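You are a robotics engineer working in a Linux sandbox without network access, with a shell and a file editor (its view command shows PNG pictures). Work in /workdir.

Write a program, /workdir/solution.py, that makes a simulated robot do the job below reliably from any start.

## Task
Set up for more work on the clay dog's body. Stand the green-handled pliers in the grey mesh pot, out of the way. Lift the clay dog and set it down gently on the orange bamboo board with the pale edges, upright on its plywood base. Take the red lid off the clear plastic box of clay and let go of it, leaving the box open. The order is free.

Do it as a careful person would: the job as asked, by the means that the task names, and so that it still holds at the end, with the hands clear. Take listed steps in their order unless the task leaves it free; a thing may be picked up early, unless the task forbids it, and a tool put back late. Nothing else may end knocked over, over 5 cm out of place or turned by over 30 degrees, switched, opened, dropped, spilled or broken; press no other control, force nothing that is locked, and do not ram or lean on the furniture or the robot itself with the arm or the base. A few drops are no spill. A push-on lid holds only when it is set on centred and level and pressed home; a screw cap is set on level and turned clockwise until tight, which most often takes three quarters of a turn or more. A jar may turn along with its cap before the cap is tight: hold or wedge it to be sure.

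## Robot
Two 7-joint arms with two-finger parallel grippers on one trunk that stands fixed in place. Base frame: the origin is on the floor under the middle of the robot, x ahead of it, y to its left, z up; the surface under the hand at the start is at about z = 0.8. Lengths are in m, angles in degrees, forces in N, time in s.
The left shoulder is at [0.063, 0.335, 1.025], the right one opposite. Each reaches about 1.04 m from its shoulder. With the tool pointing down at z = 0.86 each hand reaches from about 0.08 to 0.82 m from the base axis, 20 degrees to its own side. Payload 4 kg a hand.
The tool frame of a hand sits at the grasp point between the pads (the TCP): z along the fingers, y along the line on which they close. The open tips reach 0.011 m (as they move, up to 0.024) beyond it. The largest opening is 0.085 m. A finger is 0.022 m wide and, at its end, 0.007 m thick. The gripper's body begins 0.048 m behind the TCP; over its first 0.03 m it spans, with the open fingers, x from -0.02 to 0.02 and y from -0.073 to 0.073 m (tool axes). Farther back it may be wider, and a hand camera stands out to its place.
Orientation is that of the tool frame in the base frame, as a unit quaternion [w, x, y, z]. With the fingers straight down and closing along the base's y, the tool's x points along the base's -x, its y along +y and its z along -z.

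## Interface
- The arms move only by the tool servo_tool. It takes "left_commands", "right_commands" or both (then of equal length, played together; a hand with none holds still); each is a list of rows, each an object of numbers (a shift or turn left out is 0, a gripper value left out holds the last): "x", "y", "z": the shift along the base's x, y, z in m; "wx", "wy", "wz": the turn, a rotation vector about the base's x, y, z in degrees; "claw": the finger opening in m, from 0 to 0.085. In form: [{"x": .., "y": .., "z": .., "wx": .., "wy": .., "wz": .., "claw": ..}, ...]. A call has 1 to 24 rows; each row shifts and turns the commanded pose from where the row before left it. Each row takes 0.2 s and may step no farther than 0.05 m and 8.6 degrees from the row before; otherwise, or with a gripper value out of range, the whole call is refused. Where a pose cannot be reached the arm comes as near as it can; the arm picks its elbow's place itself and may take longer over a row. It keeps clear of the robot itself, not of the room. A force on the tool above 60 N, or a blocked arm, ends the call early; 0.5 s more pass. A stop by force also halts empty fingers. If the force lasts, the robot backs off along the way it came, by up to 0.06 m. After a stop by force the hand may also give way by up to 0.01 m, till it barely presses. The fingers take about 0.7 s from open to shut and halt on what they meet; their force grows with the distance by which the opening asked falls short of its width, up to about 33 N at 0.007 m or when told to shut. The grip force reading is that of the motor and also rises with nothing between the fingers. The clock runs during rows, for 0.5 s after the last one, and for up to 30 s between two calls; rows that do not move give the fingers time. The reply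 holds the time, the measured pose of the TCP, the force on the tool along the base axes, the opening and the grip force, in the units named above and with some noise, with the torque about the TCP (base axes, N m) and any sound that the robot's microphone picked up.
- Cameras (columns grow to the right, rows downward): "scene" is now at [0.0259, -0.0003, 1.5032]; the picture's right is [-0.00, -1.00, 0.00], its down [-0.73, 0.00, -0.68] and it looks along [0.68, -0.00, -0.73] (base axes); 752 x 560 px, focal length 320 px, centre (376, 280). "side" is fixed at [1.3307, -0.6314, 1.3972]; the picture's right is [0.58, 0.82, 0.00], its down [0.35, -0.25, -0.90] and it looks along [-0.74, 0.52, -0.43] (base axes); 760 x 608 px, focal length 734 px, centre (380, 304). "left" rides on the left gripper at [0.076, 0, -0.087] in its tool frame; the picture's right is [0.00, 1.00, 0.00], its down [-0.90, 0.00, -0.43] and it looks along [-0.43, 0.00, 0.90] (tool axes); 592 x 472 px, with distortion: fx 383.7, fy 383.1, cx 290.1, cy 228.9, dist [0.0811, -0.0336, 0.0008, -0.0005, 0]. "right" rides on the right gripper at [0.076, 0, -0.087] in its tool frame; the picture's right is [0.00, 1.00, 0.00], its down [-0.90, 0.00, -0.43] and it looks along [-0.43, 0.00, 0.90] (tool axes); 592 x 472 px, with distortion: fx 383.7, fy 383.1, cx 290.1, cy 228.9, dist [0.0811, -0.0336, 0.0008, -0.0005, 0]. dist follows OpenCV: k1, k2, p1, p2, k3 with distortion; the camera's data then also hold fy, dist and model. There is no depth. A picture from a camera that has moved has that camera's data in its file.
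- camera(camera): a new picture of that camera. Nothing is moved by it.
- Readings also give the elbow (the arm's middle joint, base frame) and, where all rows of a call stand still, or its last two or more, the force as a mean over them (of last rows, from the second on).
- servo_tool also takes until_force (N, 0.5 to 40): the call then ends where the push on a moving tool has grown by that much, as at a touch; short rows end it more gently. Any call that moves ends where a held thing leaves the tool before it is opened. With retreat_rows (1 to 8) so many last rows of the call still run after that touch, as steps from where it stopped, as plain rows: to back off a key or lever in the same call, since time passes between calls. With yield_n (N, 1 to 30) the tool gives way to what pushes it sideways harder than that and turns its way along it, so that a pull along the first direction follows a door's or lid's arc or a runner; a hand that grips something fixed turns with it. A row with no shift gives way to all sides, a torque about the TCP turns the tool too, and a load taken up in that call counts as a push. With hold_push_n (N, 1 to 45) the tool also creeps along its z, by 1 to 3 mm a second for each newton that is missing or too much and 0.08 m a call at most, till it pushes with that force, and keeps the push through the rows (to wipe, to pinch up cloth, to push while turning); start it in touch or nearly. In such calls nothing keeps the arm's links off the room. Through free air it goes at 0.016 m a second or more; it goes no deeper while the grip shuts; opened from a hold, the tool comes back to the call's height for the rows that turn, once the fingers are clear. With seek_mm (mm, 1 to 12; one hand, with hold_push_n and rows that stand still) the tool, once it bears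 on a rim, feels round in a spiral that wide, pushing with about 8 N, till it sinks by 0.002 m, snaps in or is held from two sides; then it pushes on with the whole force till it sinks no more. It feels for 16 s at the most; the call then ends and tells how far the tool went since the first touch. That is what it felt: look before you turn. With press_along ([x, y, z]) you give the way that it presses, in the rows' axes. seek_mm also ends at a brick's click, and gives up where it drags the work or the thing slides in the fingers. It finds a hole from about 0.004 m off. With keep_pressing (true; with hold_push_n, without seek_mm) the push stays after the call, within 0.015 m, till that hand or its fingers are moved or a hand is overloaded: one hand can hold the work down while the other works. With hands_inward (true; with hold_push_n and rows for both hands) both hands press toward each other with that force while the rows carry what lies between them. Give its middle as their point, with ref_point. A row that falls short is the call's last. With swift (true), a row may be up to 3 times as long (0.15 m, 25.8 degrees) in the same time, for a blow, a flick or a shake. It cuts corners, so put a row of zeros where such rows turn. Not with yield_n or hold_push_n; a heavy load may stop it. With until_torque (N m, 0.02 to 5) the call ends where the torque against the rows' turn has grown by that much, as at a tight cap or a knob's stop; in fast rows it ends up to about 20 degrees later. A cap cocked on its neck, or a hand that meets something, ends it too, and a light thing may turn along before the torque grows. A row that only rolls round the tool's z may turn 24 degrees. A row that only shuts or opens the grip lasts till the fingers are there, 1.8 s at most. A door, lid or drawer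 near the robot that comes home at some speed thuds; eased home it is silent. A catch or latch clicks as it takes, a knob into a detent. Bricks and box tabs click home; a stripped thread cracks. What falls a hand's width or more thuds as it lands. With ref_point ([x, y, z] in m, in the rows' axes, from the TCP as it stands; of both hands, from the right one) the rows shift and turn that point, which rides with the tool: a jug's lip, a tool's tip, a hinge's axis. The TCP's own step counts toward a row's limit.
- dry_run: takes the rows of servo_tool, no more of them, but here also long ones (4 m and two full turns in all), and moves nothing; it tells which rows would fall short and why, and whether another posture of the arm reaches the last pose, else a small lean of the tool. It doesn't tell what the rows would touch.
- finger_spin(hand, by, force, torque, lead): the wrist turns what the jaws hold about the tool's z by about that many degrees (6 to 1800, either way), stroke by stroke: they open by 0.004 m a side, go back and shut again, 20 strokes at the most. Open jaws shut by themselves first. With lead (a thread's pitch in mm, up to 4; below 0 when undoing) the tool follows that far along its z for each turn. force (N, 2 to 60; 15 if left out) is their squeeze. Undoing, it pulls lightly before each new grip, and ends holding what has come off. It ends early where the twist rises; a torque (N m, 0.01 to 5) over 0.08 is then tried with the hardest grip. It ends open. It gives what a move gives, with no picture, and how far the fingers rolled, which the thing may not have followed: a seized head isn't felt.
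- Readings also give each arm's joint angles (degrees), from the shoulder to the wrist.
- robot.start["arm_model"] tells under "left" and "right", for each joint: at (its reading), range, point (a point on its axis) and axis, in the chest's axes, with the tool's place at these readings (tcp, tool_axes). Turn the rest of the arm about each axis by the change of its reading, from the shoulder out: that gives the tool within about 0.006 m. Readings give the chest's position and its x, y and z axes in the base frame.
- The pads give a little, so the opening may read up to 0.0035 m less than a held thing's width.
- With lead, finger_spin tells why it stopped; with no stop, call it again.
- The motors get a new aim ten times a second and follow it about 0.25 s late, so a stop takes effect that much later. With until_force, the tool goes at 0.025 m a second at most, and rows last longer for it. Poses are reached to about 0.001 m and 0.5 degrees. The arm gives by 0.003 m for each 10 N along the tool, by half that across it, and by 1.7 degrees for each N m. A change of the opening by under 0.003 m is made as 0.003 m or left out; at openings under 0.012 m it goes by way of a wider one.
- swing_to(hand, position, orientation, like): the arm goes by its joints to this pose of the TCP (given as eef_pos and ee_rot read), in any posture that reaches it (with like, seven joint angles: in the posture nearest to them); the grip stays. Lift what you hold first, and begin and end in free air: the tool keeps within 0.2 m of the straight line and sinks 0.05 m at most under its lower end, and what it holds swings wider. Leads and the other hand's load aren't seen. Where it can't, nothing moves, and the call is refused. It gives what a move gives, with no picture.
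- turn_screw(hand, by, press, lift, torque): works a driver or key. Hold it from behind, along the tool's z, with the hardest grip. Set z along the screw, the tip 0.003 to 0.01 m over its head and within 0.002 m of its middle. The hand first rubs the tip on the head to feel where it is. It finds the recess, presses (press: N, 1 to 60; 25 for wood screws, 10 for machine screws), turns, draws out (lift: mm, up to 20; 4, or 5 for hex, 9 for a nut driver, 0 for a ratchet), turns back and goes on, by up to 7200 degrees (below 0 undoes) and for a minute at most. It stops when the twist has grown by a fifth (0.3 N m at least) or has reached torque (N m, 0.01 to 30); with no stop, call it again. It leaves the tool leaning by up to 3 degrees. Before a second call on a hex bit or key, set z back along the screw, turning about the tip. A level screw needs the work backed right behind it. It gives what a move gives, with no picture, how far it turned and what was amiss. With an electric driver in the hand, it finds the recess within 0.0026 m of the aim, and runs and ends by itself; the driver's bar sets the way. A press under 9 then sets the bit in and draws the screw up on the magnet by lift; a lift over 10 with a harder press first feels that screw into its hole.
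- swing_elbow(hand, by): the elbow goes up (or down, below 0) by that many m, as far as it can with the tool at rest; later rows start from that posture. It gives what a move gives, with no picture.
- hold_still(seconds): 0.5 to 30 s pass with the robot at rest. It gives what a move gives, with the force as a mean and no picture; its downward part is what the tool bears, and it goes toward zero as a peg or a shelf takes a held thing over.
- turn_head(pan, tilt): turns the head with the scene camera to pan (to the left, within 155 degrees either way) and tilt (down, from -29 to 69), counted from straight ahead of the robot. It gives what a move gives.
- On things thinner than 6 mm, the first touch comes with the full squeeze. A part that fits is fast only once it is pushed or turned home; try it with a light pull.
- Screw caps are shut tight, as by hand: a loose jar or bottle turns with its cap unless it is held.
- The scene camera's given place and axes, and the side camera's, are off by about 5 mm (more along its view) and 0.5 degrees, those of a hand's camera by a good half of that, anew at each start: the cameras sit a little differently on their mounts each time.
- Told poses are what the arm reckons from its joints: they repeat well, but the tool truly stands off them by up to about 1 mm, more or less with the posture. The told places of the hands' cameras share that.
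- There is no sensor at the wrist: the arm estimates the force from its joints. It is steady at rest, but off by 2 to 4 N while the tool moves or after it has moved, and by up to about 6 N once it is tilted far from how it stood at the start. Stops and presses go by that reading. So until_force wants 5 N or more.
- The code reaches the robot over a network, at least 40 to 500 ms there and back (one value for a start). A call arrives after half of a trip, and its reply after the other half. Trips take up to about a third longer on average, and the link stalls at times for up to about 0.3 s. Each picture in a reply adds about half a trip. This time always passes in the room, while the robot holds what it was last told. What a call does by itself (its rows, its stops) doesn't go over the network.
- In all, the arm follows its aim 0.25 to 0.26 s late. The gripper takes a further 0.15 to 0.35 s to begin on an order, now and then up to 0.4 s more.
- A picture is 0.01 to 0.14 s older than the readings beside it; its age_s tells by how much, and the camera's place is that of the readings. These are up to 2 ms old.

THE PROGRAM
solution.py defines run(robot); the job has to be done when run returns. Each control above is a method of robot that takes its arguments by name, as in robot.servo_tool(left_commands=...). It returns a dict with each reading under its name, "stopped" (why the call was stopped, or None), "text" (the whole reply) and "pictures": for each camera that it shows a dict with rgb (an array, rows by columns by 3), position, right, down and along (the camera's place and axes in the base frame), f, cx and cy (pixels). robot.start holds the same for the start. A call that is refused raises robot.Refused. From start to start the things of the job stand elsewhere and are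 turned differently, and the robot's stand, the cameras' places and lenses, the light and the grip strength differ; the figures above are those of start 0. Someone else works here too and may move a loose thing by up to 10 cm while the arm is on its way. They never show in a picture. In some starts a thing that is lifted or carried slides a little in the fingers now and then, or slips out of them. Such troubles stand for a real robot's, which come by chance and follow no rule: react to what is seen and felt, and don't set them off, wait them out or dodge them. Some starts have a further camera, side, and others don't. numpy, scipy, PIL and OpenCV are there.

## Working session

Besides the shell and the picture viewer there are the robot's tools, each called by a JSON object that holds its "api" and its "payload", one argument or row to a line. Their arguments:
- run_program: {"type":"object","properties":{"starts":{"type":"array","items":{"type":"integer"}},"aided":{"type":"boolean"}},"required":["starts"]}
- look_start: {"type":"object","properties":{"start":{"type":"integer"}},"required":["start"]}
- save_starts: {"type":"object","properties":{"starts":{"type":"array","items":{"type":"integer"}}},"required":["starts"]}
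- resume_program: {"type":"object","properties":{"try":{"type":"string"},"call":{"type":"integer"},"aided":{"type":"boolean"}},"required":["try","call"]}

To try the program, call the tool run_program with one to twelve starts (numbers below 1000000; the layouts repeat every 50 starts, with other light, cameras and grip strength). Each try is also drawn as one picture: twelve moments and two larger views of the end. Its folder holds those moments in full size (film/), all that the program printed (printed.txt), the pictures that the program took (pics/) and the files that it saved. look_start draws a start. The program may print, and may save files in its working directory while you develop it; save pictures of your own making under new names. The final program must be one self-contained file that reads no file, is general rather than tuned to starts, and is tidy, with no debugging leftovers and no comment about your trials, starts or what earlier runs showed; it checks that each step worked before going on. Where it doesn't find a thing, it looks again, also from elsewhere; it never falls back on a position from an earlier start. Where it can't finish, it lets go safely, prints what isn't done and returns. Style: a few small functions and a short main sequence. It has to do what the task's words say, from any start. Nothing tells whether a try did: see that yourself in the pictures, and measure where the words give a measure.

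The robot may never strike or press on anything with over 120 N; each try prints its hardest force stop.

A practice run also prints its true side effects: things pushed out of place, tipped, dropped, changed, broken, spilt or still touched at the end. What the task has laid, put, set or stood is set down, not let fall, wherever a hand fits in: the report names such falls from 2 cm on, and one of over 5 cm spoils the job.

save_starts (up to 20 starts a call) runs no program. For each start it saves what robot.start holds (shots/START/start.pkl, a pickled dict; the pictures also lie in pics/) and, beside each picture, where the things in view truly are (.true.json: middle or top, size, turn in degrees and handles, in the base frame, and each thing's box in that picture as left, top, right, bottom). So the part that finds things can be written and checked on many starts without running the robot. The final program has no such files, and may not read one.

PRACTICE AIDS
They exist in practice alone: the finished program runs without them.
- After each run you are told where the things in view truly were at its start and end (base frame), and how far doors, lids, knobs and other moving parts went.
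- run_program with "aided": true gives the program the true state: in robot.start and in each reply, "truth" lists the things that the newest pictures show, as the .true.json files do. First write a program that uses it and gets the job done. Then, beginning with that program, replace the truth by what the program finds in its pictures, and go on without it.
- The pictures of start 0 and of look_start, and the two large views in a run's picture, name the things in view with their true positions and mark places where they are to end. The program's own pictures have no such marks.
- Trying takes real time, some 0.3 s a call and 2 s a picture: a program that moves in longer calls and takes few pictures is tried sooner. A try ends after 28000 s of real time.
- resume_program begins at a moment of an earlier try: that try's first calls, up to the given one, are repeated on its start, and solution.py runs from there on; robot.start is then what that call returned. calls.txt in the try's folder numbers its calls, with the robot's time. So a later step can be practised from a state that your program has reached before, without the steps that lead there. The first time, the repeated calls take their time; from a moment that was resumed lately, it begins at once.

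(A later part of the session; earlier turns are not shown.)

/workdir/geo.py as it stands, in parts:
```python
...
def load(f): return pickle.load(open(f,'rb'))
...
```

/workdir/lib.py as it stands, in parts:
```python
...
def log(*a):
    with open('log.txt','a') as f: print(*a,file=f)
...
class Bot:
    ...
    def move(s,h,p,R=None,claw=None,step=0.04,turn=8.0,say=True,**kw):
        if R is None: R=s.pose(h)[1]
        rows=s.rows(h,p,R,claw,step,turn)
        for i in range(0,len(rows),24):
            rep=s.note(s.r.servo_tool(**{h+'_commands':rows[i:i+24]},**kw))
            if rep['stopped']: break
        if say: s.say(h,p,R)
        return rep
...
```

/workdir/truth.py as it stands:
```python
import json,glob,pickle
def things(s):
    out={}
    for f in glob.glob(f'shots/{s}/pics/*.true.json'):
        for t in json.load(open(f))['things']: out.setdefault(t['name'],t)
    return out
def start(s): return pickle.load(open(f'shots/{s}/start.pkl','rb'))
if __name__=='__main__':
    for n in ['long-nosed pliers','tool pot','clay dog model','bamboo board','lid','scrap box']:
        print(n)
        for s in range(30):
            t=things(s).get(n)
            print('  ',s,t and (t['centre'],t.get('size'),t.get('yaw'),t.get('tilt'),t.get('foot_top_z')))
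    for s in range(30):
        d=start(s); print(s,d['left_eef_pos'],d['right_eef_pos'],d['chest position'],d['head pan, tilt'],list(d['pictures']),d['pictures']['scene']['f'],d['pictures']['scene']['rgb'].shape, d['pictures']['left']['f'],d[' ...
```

View /workdir/view/a.png

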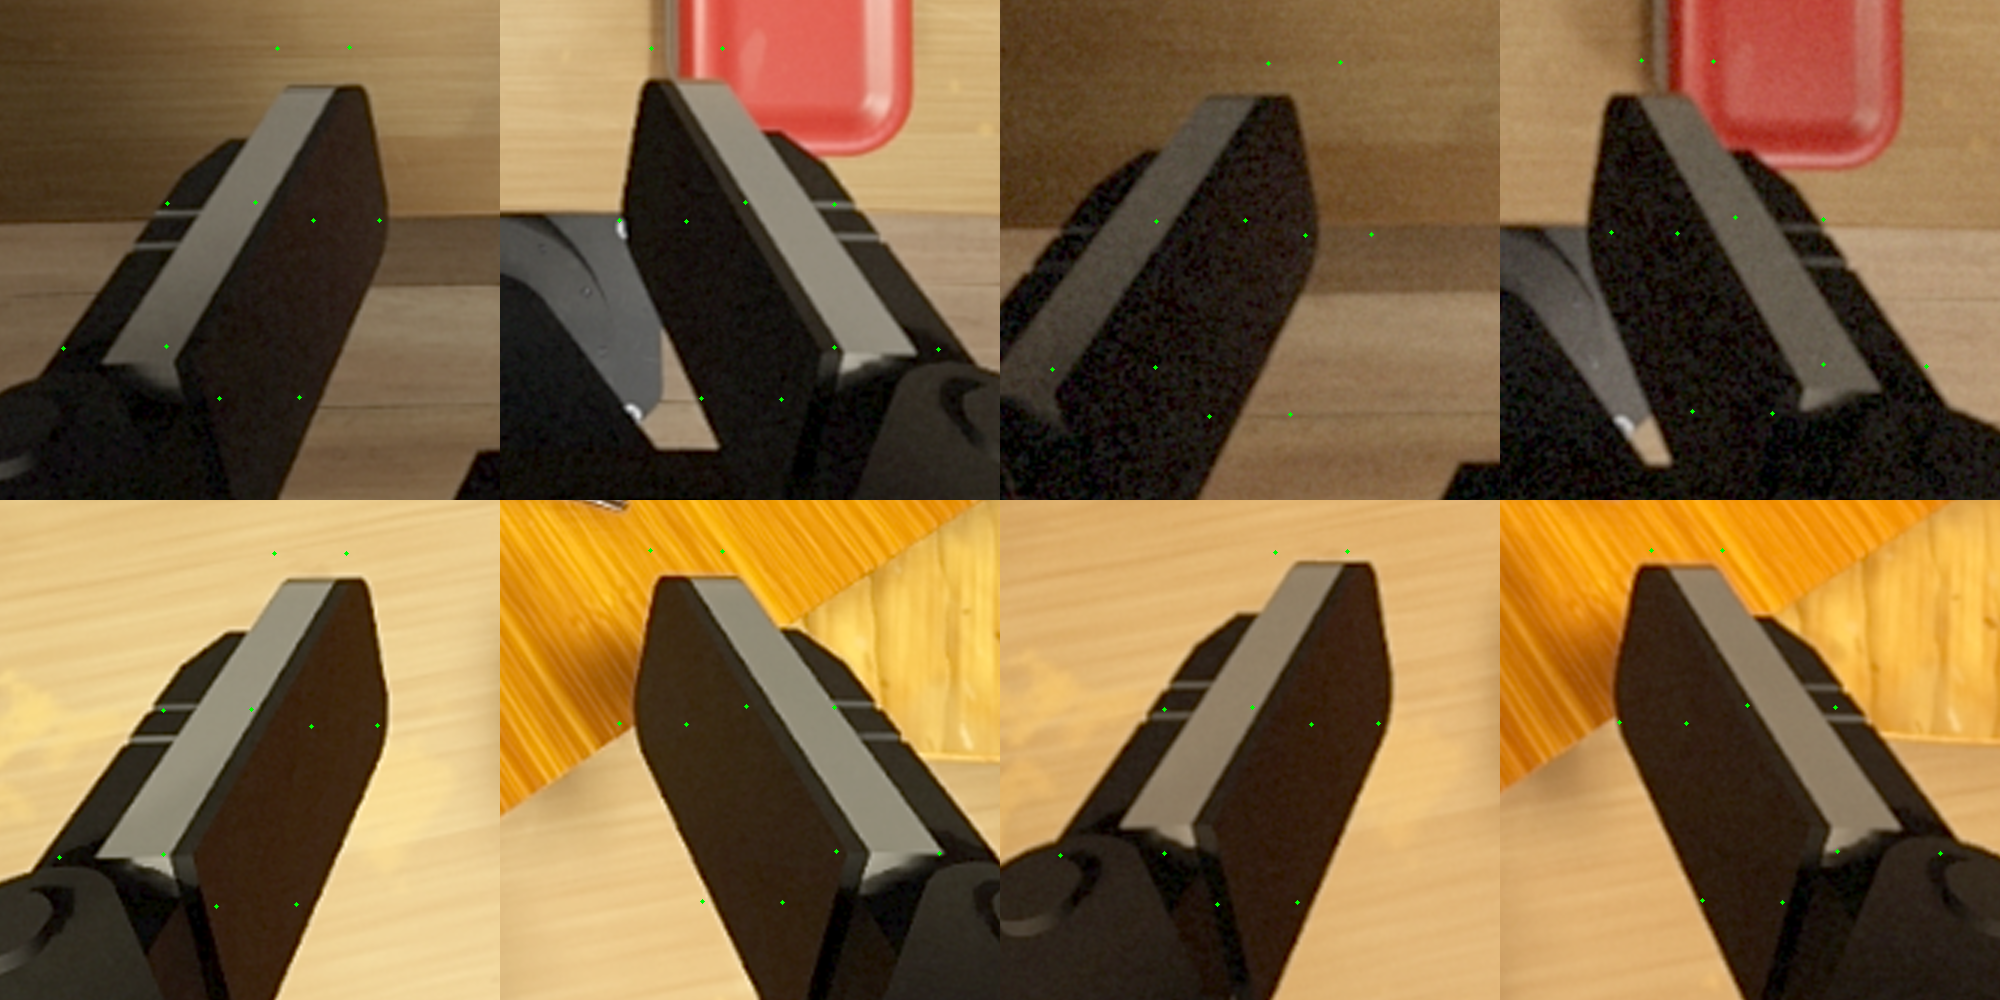

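```bash
cd /workdir
python3 - <<'E'
import numpy as np
D=np.load('/workdir/dogcloud.npy'); X=D[:,:3]*1000
print('     '+' '.join('%4d'%y for y in range(-64,72,8)))
for x in range(-130,131,10):
    row=[]
    for y in range(-64,72,8):
        m=(abs(X[:,0]-x)<5)&(abs(X[:,1]-y)<4)&(X[:,2]>60)
        row.append('%4d'%np.percentile(X[m,2],88) if m.sum()>25 else '   .')
    print('%4d '%x+' '.join(row))
import truth
print({(truth.start(s)['pictures'][c]['f'],truth.start(s)['pictures'][c]['rgb'].shape) for s in range(30) for c in ('left','right')})
print([ (round(truth.start(s)['left_joint angles'][6]),round(truth.start(s)['right_joint angles'][6])) for s in range(30)])
print(np.min([truth.start(s)[h+'_eef_pos'] for s in range(30) for h in('left','right')],0),np.max([truth.start(s)[h+'_eef_pos'] for s in range(30) for h in('left','right')],0))
E
```

```text
      -64  -56  -48  -40  -32  -24  -16   -8    0    8   16   24   32   40   48   56   64
-130    .    .    .    .    .    .    .    .    .    .    .    .    .    .    .    .    .
-120    .    .    .    .    .    .    .    .    .    .    .    .    .    .    .    .    .
-110    .    .    .    .    .    .    .    .    .    .    .    .    .    .    .    .    .
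-100    .  155  162  166  167  170    .   90   70   73    .    .    .    .    .  122    .
 -90    .  167  171  171  171  169  168  175   92   77    .    .    .    .    .  120    .
 -80    .  166  169  172  173  173  173  178  159  152    .    .    .    .    .    .    .
 -70    .  167  167  174  178  183  185  181  163  157  117    .    .    .    .    .    .
 -60    .   72  147  174  179  186  187  184  172  160    .    .    .    .    .    .    .
 -50   66    .  149  167  183  189  190  187  181    .    .    .    .    .    .    .    .
 -40    .    .  148  166  183  189  191  187  181    .    .    .    .    .    .    .    .
 -30   93    .  159  168  181  189  191  186  171    .    .    .    .    .    .    .    .
 -20   97    .  158  173  181  187  189  187  175  167    .    .    .    .    .    .    .
 -10    .  122  161  175  181  186  187  187  180  170    .    .    .    .    .    .    .
   0    .  137  161  178  181  183  185  187  182  165    .    .    .    .    .    .    .
  10    .    .  159  177  182  182  185  187  184  171    .    .    .    .    .    .    .
  20    .    .  160  178  181  182  186  188  186  172    .    .    .    .  116  123    .
  30    .    .  159  173  179  183  188  189  187  178  151    .    .    .    .    .    .
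  40    .    .  158  169  178  184  191  192  191  184  166    .    .    .    .  147  152
  50    .    .  153  170  179  186  192  197  202  198  219  226  227    .    .    .  148
  60    .    .  155  171  180  189  199  207  228  233  237  238  236  234  233  234    .
  70    .    .    .  170  181  190  203  222  235  240  243  246  243  240  238  238  237
  80    .    .    .    .  174  187  203  223  235  241  246  248  244  240  241  240  238
  90    .    .    .    .    .  190  201  205  207  226  239  243  240  237  238  238  236
 100    .    .    .   77    .    .  204  194  189  186  229    .  231  228    .    .  230
 110    .    .    .    .    .    .    .    .    .    .    .    .    .    .    .    .  230
 120    .    .    .    .    .    .    .    .    .    .    .    .  224  222    .    .    .
 130    .    .    .    .    .    .    .    .    .    .    .    .    .    .    .    .  203
{(383.7, (472, 592, 3))}
[(153, 143), (147, 144), (132, 141), (155, 142), (150, 145), (-157, 142), (143, 151), (148, 146), (162, 142), (159, 144), (152, 151), (159, 148), (151, 145), (148, 146), (151, 142), (155, 142), (169, 145), (148, 139), (151, 144), (151, 141), (161, 140), (156, 144), (157, 145), (147, 143), (151, 143), (142, 135), (146, 146), (158, 144), (149, 143), (136, 142)]
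[ 0.3229 -0.2068  1.0981] [0.4534 0.2829 1.2249]
```

```bash
cd /workdir && cat > see.py <<'E'
import cv2
import numpy as np
from scipy.spatial.transform import Rotation

UP = np.array([0.0, 0.0, 1.0])
BENCH, TURNTABLE, BOARD_TOP = 0.8, 0.855, 0.866
POT_HEIGHT, LID_TOP = 0.098, 0.068


# ---------------------------------------------------------------- geometry

def unit(v):
    return v / np.linalg.norm(v)


def wrap(angle):
    return (angle + 180) % 360 - 180


def turn(axes, *angles):
    return Rotation.from_euler(axes, angles if len(angles) > 1 else angles[0], degrees=True).as_matrix()


def place(pose, points):
    """Base-frame points for one or many poses (x, y, z, yaw)."""
    pose, (x, y, z) = np.asarray(pose)[..., None], np.asarray(points).T[:3]
    c, s = np.cos(np.radians(pose[..., 3, :])), np.sin(np.radians(pose[..., 3, :]))
    return np.stack([pose[..., 0, :] + c * x - s * y, pose[..., 1, :] + s * x + c * y, pose[..., 2, :] + z], -1)


# ---------------------------------------------------------------- shapes

def shape(inside, outside):
    """Rows of x, y, z (given in mm) and a weight: where a thing's cue is to show, and where not."""
    return np.vstack([np.c_[np.array(points) / 1000, np.full(len(points), sign / len(points))]
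                      for points, sign in ((inside, 1), (outside, -1))])


def outline(half_x, half_y, corner, z, count=32):
    """Points round a rectangle with rounded corners."""
    angle = (np.arange(count) + 0.5) * 2 * np.pi / count
    normal = np.c_[np.cos(angle), np.sin(angle)]
    core = np.clip(normal * 1.5, -1, 1) * [half_x - corner, half_y - corner]
    straight = np.abs(normal) * 1.5 >= 1
    return [(*xy, z) for xy in core + corner * np.array([unit(n) for n in normal * straight])]


def ring(radius, z, count=24):
    return [(radius * np.cos(a), radius * np.sin(a), z) for a in np.arange(count) * 2 * np.pi / count]


def handles(offsets):
    """Points along both handles of the pliers, from the pivot, with the nose along x."""
    x = np.arange(-108, -25, 8)
    y = np.interp(x, [-115, -100, -80, -60, -40, -24], [19, 21.5, 22, 20.5, 16.5, 11])
    radius = np.interp(x, [-116, -100, -80, -24], [1, 5, 5.5, 4.5])
    return [(a, side * (b + k * r), 0) for side in (-1, 1) for k in offsets for a, b, r in zip(x, y, radius)]


def both(points):
    return [(x, side * y, z) for side in (-1, 1) for x, y, z in points]


SPINE = [(-90, -32, 171, 20), (-70, -23, 183, 25), (-50, -18, 190, 24), (-30, -18, 190, 25), (-10, -19, 187, 28),
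         (10, -19, 185, 28), (30, -17, 188, 30), (48, -14, 193, 30)]
HEAD = [(x, y, 240) for x in (66, 84) for y in (12, 28, 44, 58)]
DOG = shape([(x, y + k * w, top - 6 - 20 * abs(k)) for x, y, top, w in SPINE for k in (-0.8, -0.4, 0, 0.4, 0.8)]
            + [(x, y, top - 14) for x, y, top in HEAD] * 2,
            [(x, y + k * w, 145) for x, y, top, w in SPINE[:-1] for k in (-1.3, 1.3)] * 2
            + [(x, y, top + 7) for x, y, top, w in SPINE] + [(-114, y, 145) for y in (-50, -35, -20)] * 2
            + [(x, y, 222) for x in (42, 108) for y in (10, 25, 40)] * 2)
PLIERS = shape(handles((-0.6, 0, 0.6)) + both([(-112, 19.5, 0), (-27, 12, 0)]) * 3,
               handles((-1.5, 1.5)) + both([(-119, 18.5, 0), (-20, 9.5, 0)]) * 3)
POT = shape(ring(39, 97) * 2 + ring(32, 5) + ring(15, 5, 8), ring(45, 97) + ring(52, 97) + ring(52, 5) + ring(33, 97))
LID = shape(outline(82, 46, 24, -2) + outline(83, 47, 24, -15) + outline(60, 25, 10, -4, 16),
            outline(91, 55, 30, -9) + outline(100, 64, 36, -9))
BOARD = shape(both([(x, y, 0) for x in (-168, -160, -130, -60, -20, 20, 60, 130, 160, 168) for y in (100, 113)]),
              both([(x, y, 0) for x in (-160, -120, -80, -40, 0, 40, 80, 110) for y in (80, 90, 123)]
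                   + [(x, 106, 0) for x in (-181, 181)] * 2 + [(x, 108, 0) for x in (-93, 93)] * 3))


def fingers(gap):
    """Points beside the edges of the open fingertips, in the tool frame; gap is their distance from the edge."""
    return both([(9.7 + gap, y, 9.5) for y in (44, 46, 48)] + [(x, 42.5 - gap, 11.3) for x in (-5, 0, 5)]
                + [(-11, 42.5 - gap, z) for z in (-10, -3, 4)] + [(11, 49 + gap, z) for z in (0, 5)])


FINGERS = shape(fingers(0.5) + fingers(1.5), fingers(-0.5) + fingers(-1.5))


# ---------------------------------------------------------------- seeing

def ramp(value, low, high):
    return np.clip((value - low) / (high - low), 0, 1)


def green(r, g, b):
    return ramp((g - r) / (g + r + 10), -0.09, 0.04) * ramp(g, 150, 100) * ramp(b / (g + 5), 0.2, 0.4)


def grey(r, g, b):
    blue = b / (r + 8)
    return ramp(blue - np.median(blue[:len(blue) // 2]), 0.05, 0.35)


def red(r, g, b):
    return ramp((r - 2 * g + b) / (r + 15), 0.2, 0.45) * ramp((r - b) / (r + 15), 0.2, 0.4)


def pale(r, g, b):
    return ramp(g / (r + 30), 0.4, 0.85)


def warm(r, g, b):
    return np.sqrt(ramp(r - b, 0, 100))


def axes(picture):
    return np.array([picture['right'], picture['down'], picture['along']])


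def lens(picture):
    return (np.array([[picture['f'], 0, picture['cx']], [0, picture.get('fy', picture['f']), picture['cy']], [0, 0, 1]]),
            np.array(picture.get('dist', np.zeros(5)), float))


def cue_of(picture, colour):
    """A function that tells for base-frame points how strongly the picture shows the colour there."""
    matrix, distortion = lens(picture)
    rgb = cv2.GaussianBlur(picture['rgb'].astype(np.float32), (0, 0), 0.8)
    strength = np.pad(cv2.undistort(colour(*rgb.transpose(2, 0, 1)), matrix, distortion), 1)
    to_pixels = (matrix @ axes(picture)).T

    def cue(points):
        q = (points - picture['position']) @ to_pixels
        pixel = np.clip(q[..., :2] / np.maximum(q[..., 2:], 1e-3) + 1.5, 0, np.array(strength.shape[::-1]) - 1).astype(int)
        return strength[pixel[..., 1], pixel[..., 0]]
    return cue


def solid_of(first, second, nearest):
    """A function that tells which points lie under the surface that two pictures show in stereo."""
    baseline = second['position'] - first['position']
    across = unit(baseline)
    down = unit(np.cross(first['along'], across))
    frame = np.array([across, down, np.cross(across, down)])
    f, scale = first['f'], first['f'] * np.linalg.norm(baseline)
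    reach, size = int(np.ceil(scale / nearest / 16)) * 16, max(first['rgb'].shape)
    matrix = np.array([[f, 0, size / 2 + reach], [0, f, size / 2], [0, 0, 1]])
    pair = [cv2.remap(p['rgb'], *cv2.initUndistortRectifyMap(*lens(p), frame @ axes(p).T, matrix, (size + reach, size),
                                                            cv2.CV_32FC1), cv2.INTER_CUBIC) for p in (first, second)]
    disparity = cv2.StereoSGBM_create(0, reach, 5, P1=600, P2=2400, disp12MaxDiff=1, uniquenessRatio=10,
                                      speckleWindowSize=100, speckleRange=1).compute(*pair) / 16
    v, u = np.nonzero((disparity > 3) & (pair[0].max(2) > 25))
    cloud = (np.c_[u - matrix[0, 2], v - matrix[1, 2], np.full(len(u), f)] * (scale / f / disparity[v, u])[:, None]
             @ frame + first['position'])

    def cell(points):
        return tuple(np.moveaxis(np.clip((points[..., :2] + [0, 0.8]) / 0.002, 0, 799).astype(int), -1, 0))
    top = np.full((800, 800), BENCH, np.float32)
    np.maximum.at(top, cell(cloud), cloud[:, 2].astype(np.float32))
    top = cv2.medianBlur(cv2.morphologyEx(top, cv2.MORPH_CLOSE, np.ones((3, 3))), 3)
    return lambda points: ramp(top[cell(points)] - points[..., 2], -0.006, 0.006)


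def climb(score, guesses, spread):
    """The best of the guesses after a random search that narrows step by step, and its score."""
    random, guesses = np.random.default_rng(0), np.array(guesses, float)
    for step in range(9):
        best = guesses[np.argsort(-score(guesses))[:20]]
        noise = random.normal(size=(1500, len(spread))) * spread * 0.7 ** step
        guesses = np.vstack([best, best[random.integers(len(best), size=len(noise))] + noise])
    scores = score(guesses)
    best = np.argsort(-scores)[:10]
    return guesses[best[0]], scores[best[0]]


def locate(cue, model, near, reach, heights, yaws=range(0, 360, 6), rise=0.0):
    """The pose (x, y, z, yaw) within reach of a place at which the model fits the cue best, and how well."""
    step = 0.003
    half = int(np.hypot(*model.T[:2]).max() / step) + 2
    span = np.arange(-int(reach / step) - half, int(reach / step) + half + 1) * step
    grid = np.stack(np.meshgrid(span + near[0], span + near[1], 0, indexing='ij'), -1)[:, :, 0]
    levels = np.round(model[:, 2] / 0.02) * 0.02
    guesses = []
    for height in heights:
        layers = {level: cv2.blur(cue(grid + UP * (height + model[levels == level, 2].mean())).astype(np.float32), (2, 2))
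                  for level in set(levels)}
        for yaw in yaws:
            cells, fit = np.round(place([0, 0, 0, yaw], model)[:, :2] / step).astype(int) + half, 0
            for level, layer in layers.items():
                kernel = np.zeros((2 * half + 1,) * 2, np.float32)
                np.add.at(kernel, tuple(cells[levels == level].T), model[levels == level, 3])
                fit = fit + cv2.matchTemplate(layer, kernel, cv2.TM_CCORR)
            i, j = np.unravel_index(fit.argmax(), fit.shape)
            guesses.append([*grid[i + half, j + half, :2], height, yaw])
    return climb(lambda poses: cue(place(poses, model)) @ model[:, 3], guesses, [0.004, 0.004, rise, 3])


def camera_shift(picture, position, rotation):
    """How far a hand's camera sits from its told place, in tool axes, from where it sees the open fingertips."""
    cue = cue_of(picture, warm)
    grid = np.stack(np.meshgrid(*[np.arange(-0.009, 0.01, 0.0015)] * 3), -1).reshape(-1, 3)
    return climb(lambda shifts: cue(position + (FINGERS[:, :3] - shifts[:, None]) @ rotation.T) @ FINGERS[:, 3],
                 grid, [0.001] * 3)
E
cat > t1.py <<'E'
from see import *; import pickle,glob,sys,time
def load(f): return pickle.load(open(f,'rb'))
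def pose(r,h):
    q=r[h+'_ee_rot']; return np.array(r[h+'_eef_pos']),Rotation.from_quat([*q[1:],q[0]]).as_matrix()
def prep(P): P=dict(P); P['position']=np.array(P['position'],float); return P
if __name__=='__main__':
  for d in sorted(glob.glob('runs/01[05]*')):
    for h,names in (('left',['lsurvey','pot','board_a','pliers']),('right',['rsurvey','rsurvey_a','p6','l0','dogtop_a'])):
        out=[]
        for n in names:
            try: P,T,r=load(f'{d}/{n}.pkl')
            except: continue
            s,sc=camera_shift(prep(P),*pose(r,h)); out.append('%s %.2f'%(np.round(s*1000,1),sc))
        print(d[5:],h,*out)
E
python3 t1.py
```

```text
010_start0 left [ 2.1 -0.9 -3.2] 0.38 [ 6.5  1.8 -8.6] 0.23 [ 1.3 -0.2 -1.9] 0.41 [ 1.7 -0.5 -3.6] 0.42
010_start0 right [ 1.5  0.4 -2.5] 0.46 [ 1.5  0.8 -2.2] 0.43
010_start10 left [ 0.1  2.6 -4.9] 0.30 [-0.   1.9 -4.8] 0.44 [ 0.   2.3 -4.3] 0.44 [ 0.3  2.2 -4.5] 0.45
010_start10 right [-2.6 -0.9  1.8] 0.36 [ 0.9 -3.5 -3.9] 0.26
010_start11 left [-1.9 -2.1  1.3] 0.39 [-1.9 -2.5  1.1] 0.41 [-2.3 -2.7  1.6] 0.47 [-2.1 -2.   1.3] 0.43
010_start11 right [ 2.2  2.4 -3.3] 0.36 [ 2.6  1.9 -2.8] 0.42
010_start18 left [ 0.4 -0.9 -0.4] 0.34 [ 0.1 -0.7 -0.4] 0.18 [ 0.4 -0.7  0.1] 0.49 [ 0.7 -1.3  0.1] 0.46
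010_start18 right [-1.3  2.8  4.9] 0.33 [-0.7  3.   4.7] 0.45
015_start1 left [ 2.7 -0.6 -1.3] 0.36
015_start1 right [-0.4  4.   2.3] 0.38 [-0.3  3.   2.1] 0.33 [-0.1  3.4  2. ] 0.46
015_start2 left [1.4 1.4 2.2] 0.25
015_start2 right [ 5.3 -3.9 -6. ] 0.26 [ 6.7 -4.7 -5.6] 0.28 [ 2.5 -1.6 -0.2] 0.43
015_start3 left [ 0.4 -0.3  1.3] 0.36
015_start3 right [-0.8 -2.2  4.2] 0.33 [ 0.2 -2.7  3.2] 0.24 [-1.1 -2.   4.6] 0.43
015_start4 left [-1.   4.   3.3] 0.36
015_start4 right [-1.1  1.  -2.1] 0.46 [-1.7  1.3 -1.6] 0.47 [-1.7  0.8 -2.1] 0.51
015_start5 left [ 0.6 -1.2 -4.2] 0.36
015_start5 right [ 2.1 -0.9  0.1] 0.36 [ 2.1 -1.   0.7] 0.32 [ 1.6 -1.5  0.4] 0.46
015_start7 left [2.  0.2 3.5] 0.45
015_start7 right [ 3.6  1.5 -2.4] 0.46 [ 4.2  0.7 -3.4] 0.34 [ 3.6  1.7 -2.7] 0.51
```

```bash
cd /workdir && cat > t2.py <<'E'
from t1 import *
import os
def truth_pose(T,what):
    n={'pliers':'long-nosed pliers','pot':'tool pot','lid':'lid','board':'bamboo board','dog':'clay dog model'}[what]; t=T[n]; c=np.array(t['centre']); y=t.get('yaw') or 0
    if what=='pliers': return np.r_[place([*c,y],[[.021,.0105,0]])[0],y]
    if what=='pot': return np.r_[c[:2],c[2]-.049,0]
    if what=='lid': return np.r_[c[:2],c[2]+.009,y]
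    if what=='board': return np.r_[c[:2],.866,y+90]
    if what=='dog': return np.r_[c[:2],c[2]-.123,y+90]
def err(p,t,sym=360):
    e=p-t; return '(%.1f %.1f %.1f %.1f)'%(*e[:3]*1000,(e[3]+sym/2)%sym-sym/2)
def shifts(d):
    S={}
    for f in glob.glob(d+'/*.pkl'):
        n=os.path.basename(f)[:-4]
        h={'lsurvey':'left','board_a':'left','pliers':'left','d0left':'left','rsurvey':'right','l0':'right','dogtop_a':'right','rsurvey_a':'right'}.get(n)
        if h:
            P,T,r=load(f); s,sc=camera_shift(prep(P),*pose(r,h))
            if sc>S.get(h,(0,0))[1]: S[h]=(s,sc)
    return S
def get(d,n,h,S):
    P,T,r=load(f'{d}/{n}.pkl'); P=prep(P); P['position']=P['position']+pose(r,h)[1]@S[h][0]; return P,T
if __name__=='__main__':
  for d in sorted(glob.glob('runs/01[05]*')):
    S=shifts(d); out=[]; t0=time.time()
    for what,n,h,col,M,reach,hs,yaws,rise,sym in [
      ('pliers','board_a','left',green,PLIERS,.3,[.8715],range(0,360,6),.003,360),('pliers','pliers','left',green,PLIERS,.15,[.8715],range(0,360,6),.003,360),('pliers','p0','left',green,PLIERS,.12,[.8715],range(0,360,6),.003,360),('pliers','p1','left',green,PLIERS,.12,[.8715],range(0,360,6),.003,360),
      ('board','board_a','left',pale,BOARD,.25,[.866],range(0,180,4),0,180),
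      ('pot','lsurvey','left',grey,POT,.35,[.8],[0],0,.01),('pot','p4','right',grey,POT,.15,[.8],[0],0,.01),('pot','p6','right',grey,POT,.15,[.8],[0],0,.01),
      ('lid','lsurvey','left',red,LID,.3,[.868],range(0,180,6),0,180),('lid','l0','right',red,LID,.15,[.868],range(0,180,6),0,180)]:
        if not os.path.exists(f'{d}/{n}.pkl'): continue
        P,T=get(d,n,h,S); t=truth_pose(T,what); p,sc=locate(cue_of(P,col),M,t[:2]+[.03,-.04],reach,hs,yaws,rise)
        out.append('%s:%s%s%.2f'%(what,n,err(p,t,sym),sc))
    for a in ('rsurvey','dogtop'):
        if os.path.exists(f'{d}/{a}_a.pkl'):
            Pa,T=get(d,a+'_a','right',S); Pb,_=get(d,a+'_b','right',S); t=truth_pose(T,'dog')
            p,sc=locate(solid_of(Pa,Pb,.25 if a=='rsurvey' else .12),DOG,t[:2]+[.03,-.04],.3,[.8]); out.append('dog:%s%s%.2f'%(a,err(p,t),sc))
    print(d[5:],'%.0fs'%(time.time()-t0),*out)
E
python3 t2.py
```

```text
010_start0 2s pliers:board_a(0.0 0.0 -7.6 -0.2)0.80 pliers:pliers(-3.1 -2.5 -0.7 -0.5)0.98 board:board_a(0.4 2.2 0.0 0.2)0.46 pot:lsurvey(2.4 3.4 0.0 -0.0)0.55 lid:lsurvey(2.9 5.4 0.0 -0.7)0.71 dog:rsurvey(-5.5 1.0 0.0 -0.0)0.83 dog:dogtop(-4.7 -0.1 0.0 0.8)0.76
010_start10 2s pliers:board_a(-1.9 -2.4 0.7 -0.0)0.92 pliers:pliers(-4.0 -2.4 3.7 -0.5)0.99 board:board_a(2.5 0.4 0.0 0.3)0.53 pot:lsurvey(2.6 0.9 0.0 0.0)0.78 lid:lsurvey(3.3 0.9 0.0 0.0)0.99 dog:rsurvey(1.2 0.3 0.0 0.7)0.66 dog:dogtop(1.2 1.6 0.0 1.9)0.86
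010_start11 2s pliers:board_a(-3.7 -2.8 -1.0 -0.1)0.94 pliers:pliers(-5.5 -1.2 1.0 -1.1)1.00 board:board_a(-2.2 0.4 0.0 -0.1)0.49 pot:lsurvey(-0.8 0.9 0.0 -0.0)0.72 lid:lsurvey(-0.8 1.8 0.0 0.2)0.77 dog:rsurvey(0.2 3.9 0.0 -1.2)0.83 dog:dogtop(-1.2 12.1 0.0 1.5)0.73
010_start18 2s pliers:board_a(-4.8 -1.7 0.1 0.2)0.97 pliers:pliers(-5.4 -1.1 -0.5 -0.9)1.00 board:board_a(-2.9 1.6 0.0 0.5)0.51 pot:lsurvey(-1.2 1.3 0.0 -0.0)0.73 lid:lsurvey(-1.9 2.5 0.0 0.3)0.97 dog:rsurvey(-3.9 -1.8 0.0 0.8)0.82 dog:dogtop(1.7 -5.1 0.0 5.2)0.65
015_start1 1s pliers:p0(-1.3 -3.5 0.2 2.6)0.81 pliers:p1(-2.9 -1.1 3.9 1.1)0.70 pot:lsurvey(1.4 1.7 0.0 -0.0)0.71 pot:p4(-0.3 1.6 0.0 0.0)0.83 pot:p6(-0.2 0.9 0.0 0.0)0.81 lid:lsurvey(3.5 1.7 0.0 0.4)0.87 lid:l0(-2.5 0.7 0.0 -1.0)0.86
015_start2 1s pliers:p0(-1.4 -1.2 1.2 2.0)0.84 pliers:p1(-3.1 -1.1 3.4 1.4)0.70 pot:lsurvey(-0.4 0.4 0.0 0.0)0.66 pot:p4(0.5 0.6 0.0 0.0)0.60 pot:p6(0.5 0.5 0.0 -0.0)0.47 lid:lsurvey(-0.4 1.7 0.0 0.3)0.91 lid:l0(-1.0 0.6 0.0 0.3)0.86
015_start3 1s pliers:p0(-2.3 -2.3 2.9 0.2)0.79 pliers:p1(0.9 -0.3 5.5 0.7)0.69 pot:lsurvey(-2.9 -1.3 0.0 -0.0)0.63 pot:p4(-1.6 2.3 0.0 0.0)0.81 pot:p6(-1.3 2.7 0.0 0.0)0.84 lid:lsurvey(-1.6 0.9 0.0 0.1)0.60 lid:l0(-1.1 1.1 0.0 -0.4)0.89
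015_start4 1s pliers:p0(-2.0 -2.5 1.0 1.1)0.82 pliers:p1(-2.5 -3.4 0.7 0.7)0.71 pot:lsurvey(-0.4 0.7 0.0 -0.0)0.70 pot:p4(-2.9 1.0 0.0 0.0)0.80 pot:p6(-2.8 2.1 0.0 -0.0)0.79 lid:lsurvey(-0.5 0.8 0.0 0.1)0.94 lid:l0(-3.3 -0.3 0.0 0.6)0.79
015_start5 1s pliers:p0(-0.6 -2.6 3.4 1.9)0.83 pliers:p1(-2.2 0.2 5.5 -0.0)0.75 pot:lsurvey(-0.2 -0.6 0.0 -0.0)0.61 pot:p4(-1.4 0.6 0.0 -0.0)0.42 pot:p6(-1.6 0.0 0.0 -0.0)0.34 lid:lsurvey(0.9 0.6 0.0 -0.6)0.75 lid:l0(-1.9 0.2 0.0 0.2)0.86
015_start7 1s pliers:p0(-2.1 -1.9 0.5 1.8)0.83 pliers:p1(1.6 -10.8 -10.0 2.6)0.37 pot:lsurvey(3.0 -1.8 0.0 0.0)0.66 pot:p4(0.7 -0.6 0.0 0.0)0.33 pot:p6(0.8 -0.3 0.0 0.0)0.28 lid:lsurvey(4.6 0.2 0.0 -0.1)0.65 lid:l0(-2.0 0.3 0.0 0.1)0.82
```

```bash
cd /workdir && cat > t3.py <<'E'
from t2 import *
data=[]
for d in sorted(glob.glob('runs/01[05]*')):
    S=shifts(d)
    for n,h in (('lsurvey','left'),('p4','right'),('p6','right')):
        if os.path.exists(f'{d}/{n}.pkl'): P,T=get(d,n,h,S); data.append((d[9:]+n,P,truth_pose(T,'pot')))
pickle.dump(data,open('view/potdata.pkl','wb'))
ims=[]
for n,P,t in data:
    if n in('start5p4','start7p4','start2p6','start0lsurvey'):
        rgb=cv2.GaussianBlur(P['rgb'].astype(np.float32),(0,0),.8); r,g,b=rgb.transpose(2,0,1)
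        ims.append(np.vstack([P['rgb'][:,:,::-1],np.repeat((ramp(b/(r+8),.2,1)*255).astype(np.uint8)[...,None],3,2)]))
cv2.imwrite('view/a.png',cv2.resize(np.hstack(ims),None,fx=.8,fy=.8))
E
python3 t3.py
```

```text
(no output)
```

View /workdir/view/a.png

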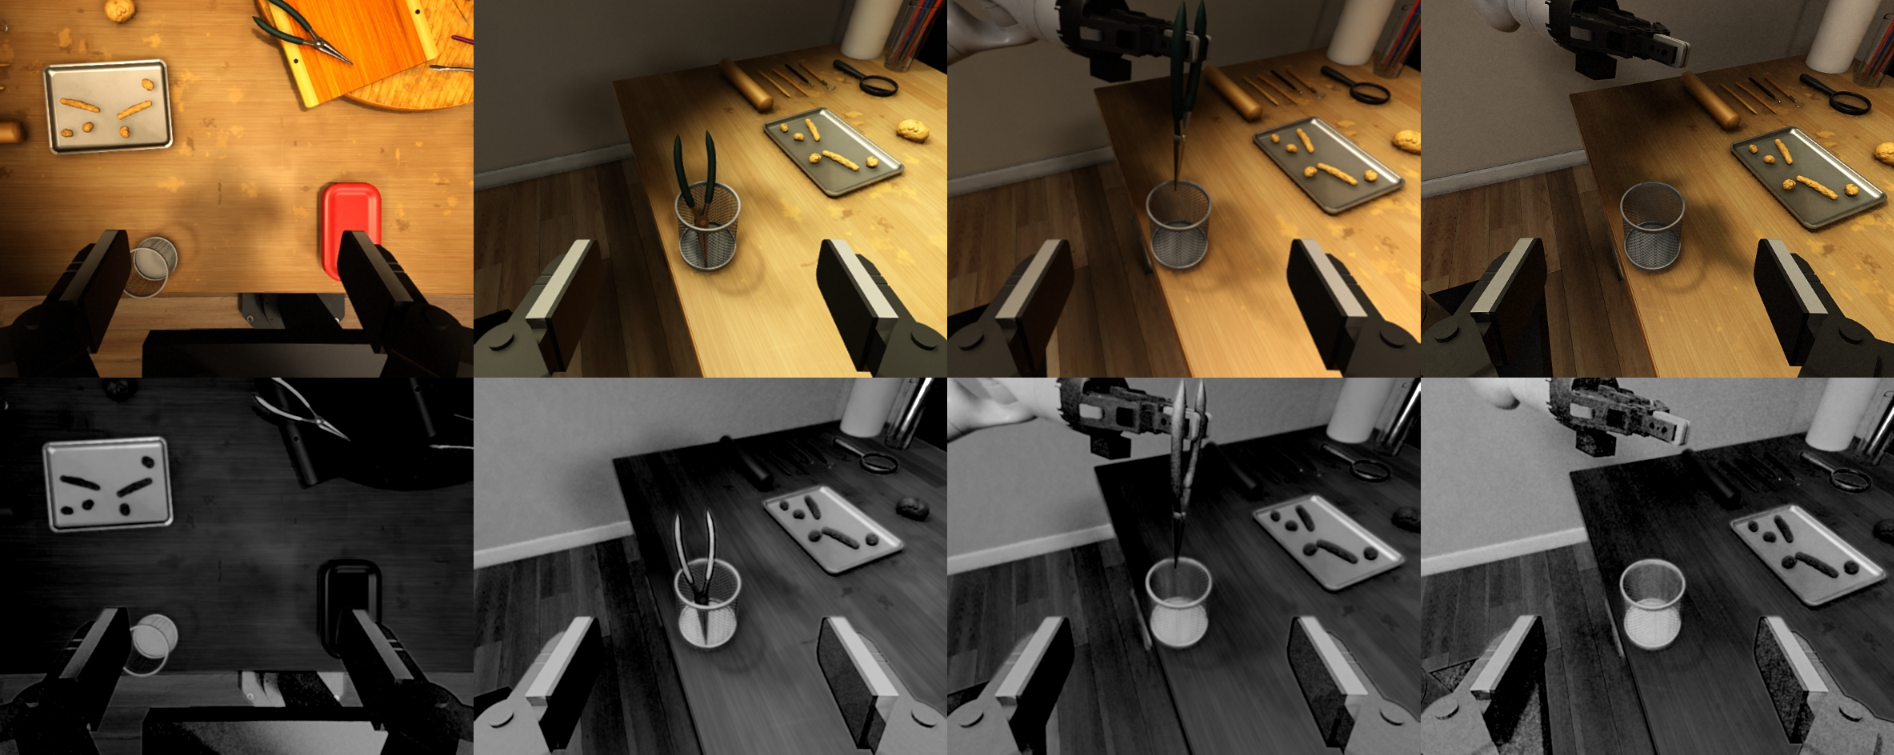

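```bash
cd /workdir && cat > t3.py <<'E'
from t2 import *
data=pickle.load(open('view/potdata.pkl','rb'))
def g1(r,g,b): return ramp(b/(r+8),.3,.8)
def g2(r,g,b):
    x=b/(r+8); return ramp(x-np.percentile(x,25),.05,.45)
def g3(r,g,b):
    x=b/(r+8); return ramp(x-cv2.morphologyEx(x,cv2.MORPH_OPEN,np.ones((9,9))),0,.2)*.5+.5*ramp(x,.3,.8)
M1=POT
M2=shape(ring(39,97,32)*3+ring(36,4)+ring(15,5,8),ring(45,97,32)+ring(33,97,32)+ring(50,5,16))
for f in (g1,g2,g3):
  for M in (M1,M2):
    tr=[];fa=[];er=[]
    for n,P,t in data:
        c=cue_of(P,f); p,s=locate(c,M,t[:2],.05,[.8],[0]); tr.append(s); er.append(np.hypot(*(p-t)[:2])*1000)
        best=0
        for dx in (-.2,0,.2):
          for dy in (-.4,-.2,0,.2,.4):
            if dx or dy: best=max(best,locate(c,M,t[:2]+[dx,dy],.1,[.8],[0])[1])
        fa.append(best)
    print(f.__name__,'true',np.round(np.sort(tr)[:4],2),'false',np.round(np.sort(fa)[-4:],2),'ratio',np.round(np.sort(np.array(tr)/fa)[:3],2),'err %.1f'%max(er))
E
python3 t3.py
```

```text
g1 true [0.37 0.48 0.49 0.52] false [0.26 0.28 0.28 0.3 ] ratio [1.71 1.71 1.73] err 4.4
g1 true [0.32 0.42 0.45 0.46] false [0.19 0.22 0.22 0.24] ratio [1.83 1.88 1.95] err 4.3
g2 true [0.49 0.5  0.51 0.52] false [0.28 0.29 0.3  0.31] ratio [1.63 1.66 1.73] err 4.6
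g2 true [0.43 0.46 0.46 0.46] false [0.24 0.24 0.24 0.26] ratio [1.77 1.84 1.89] err 4.3
g3 true [0.3  0.37 0.39 0.4 ] false [0.21 0.21 0.22 0.28] ratio [1.56 1.78 1.82] err 4.6
g3 true [0.31 0.36 0.4  0.42] false [0.18 0.2  0.22 0.24] ratio [2.1  2.21 2.29] err 4.1
```

```bash
cd /workdir && python3 - <<'E'
s=open('see.py').read()
s=s.replace("""    return ramp(blue - np.median(blue[:len(blue) // 2]), 0.05, 0.35)""","""    return ramp(blue - np.percentile(blue, 25), 0.05, 0.45)""")
s=s.replace("POT = shape(ring(39, 97) * 2 + ring(32, 5) + ring(15, 5, 8), ring(45, 97) + ring(52, 97) + ring(52, 5) + ring(33, 97))","POT = shape(ring(39, 97, 32) * 3 + ring(36, 4, 24) + ring(15, 5, 8), ring(45, 97, 32) + ring(33, 97, 32) + ring(50, 5, 16))")
open('see.py','w').write(s)
E
cat > t4.py <<'E'
from t2 import *
def grain(r,g,b):
    light=np.log(r+g+10); return cv2.GaussianBlur(light,(0,0),S1)-cv2.GaussianBlur(light,(0,0),S2)
sp=np.array(SPINE,float); xs=np.arange(-80,48,2.)
BACK=np.array([(x,np.interp(x,sp[:,0],sp[:,1])+k*np.interp(x,sp[:,0],sp[:,3]),np.interp(x,sp[:,0],sp[:,2])-20*k*k) for x in xs for k in np.arange(-.7,.71,.1)])/1000
def corr(Pa,Pb,ta,tb):
    a,b=cue_of(Pa,grain)(place(ta,BACK)),cue_of(Pb,grain)(place(tb,BACK)); m=(a!=0)&(b!=0)
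    return np.corrcoef(a[m],b[m])[0,1]
D=[]
for d in sorted(glob.glob('runs/015*')):
    S=shifts(d); A,Ta=get(d,'rsurvey','right',S); B,Tb=get(d,'d0right','right',S); C,Tc=get(d,'d1right','right',S); E,Te=get(d,'d0left','left',S); F,Tf=get(d,'d1left','left',S)
    D.append([(A,B,Ta,Tb),(B,C,Tb,Tc),(E,F,Te,Tf)])
for S1,S2 in ((1.5,10),(3,20),(2,40)):
    print(S1,S2)
    for L in D:
        o=[]
        for A,B,Ta,Tb in L:
            ta,tb=truth_pose(Ta,'dog'),truth_pose(Tb,'dog'); rng=np.random.default_rng(0)
            f=[corr(A,B,ta,tb+np.r_[rng.normal(0,.04,2),0,rng.normal(0,30)]) for _ in range(12)]
            o.append('%.2f (%.2f)'%(corr(A,B,ta,tb),np.nanmax(f)))
        print('  ',*o)
E
python3 t4.py 2>/dev/null
```

```text
1.5 10
   0.42 (0.22) 0.32 (0.10) 0.39 (0.10)
   0.28 (0.06) 0.31 (0.81) 0.29 (0.12)
   0.08 (0.16) 0.36 (0.15) 0.16 (0.19)
   0.34 (0.10) 0.37 (0.21) 0.39 (0.14)
   0.53 (0.07) 0.34 (0.06) 0.31 (0.15)
   0.39 (0.15) 0.23 (0.13) 0.40 (0.17)
3 20
   0.44 (0.43) 0.31 (0.12) 0.38 (0.16)
   0.38 (0.29) 0.29 (0.32) 0.28 (0.20)
   0.18 (0.30) 0.36 (0.27) 0.20 (0.24)
   0.47 (0.26) 0.45 (0.22) 0.41 (0.18)
   0.60 (0.09) 0.47 (0.13) 0.37 (0.17)
   0.53 (0.35) 0.36 (0.20) 0.41 (0.18)
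2 40
   0.55 (0.45) 0.32 (0.16) 0.41 (0.20)
   0.33 (0.31) 0.37 (0.47) 0.31 (0.26)
   0.17 (0.38) 0.40 (0.37) 0.24 (0.29)
   0.53 (0.36) 0.46 (0.18) 0.41 (0.15)
   0.73 (0.16) 0.52 (0.18) 0.40 (0.22)
   0.65 (0.49) 0.44 (0.27) 0.41 (0.16)
```

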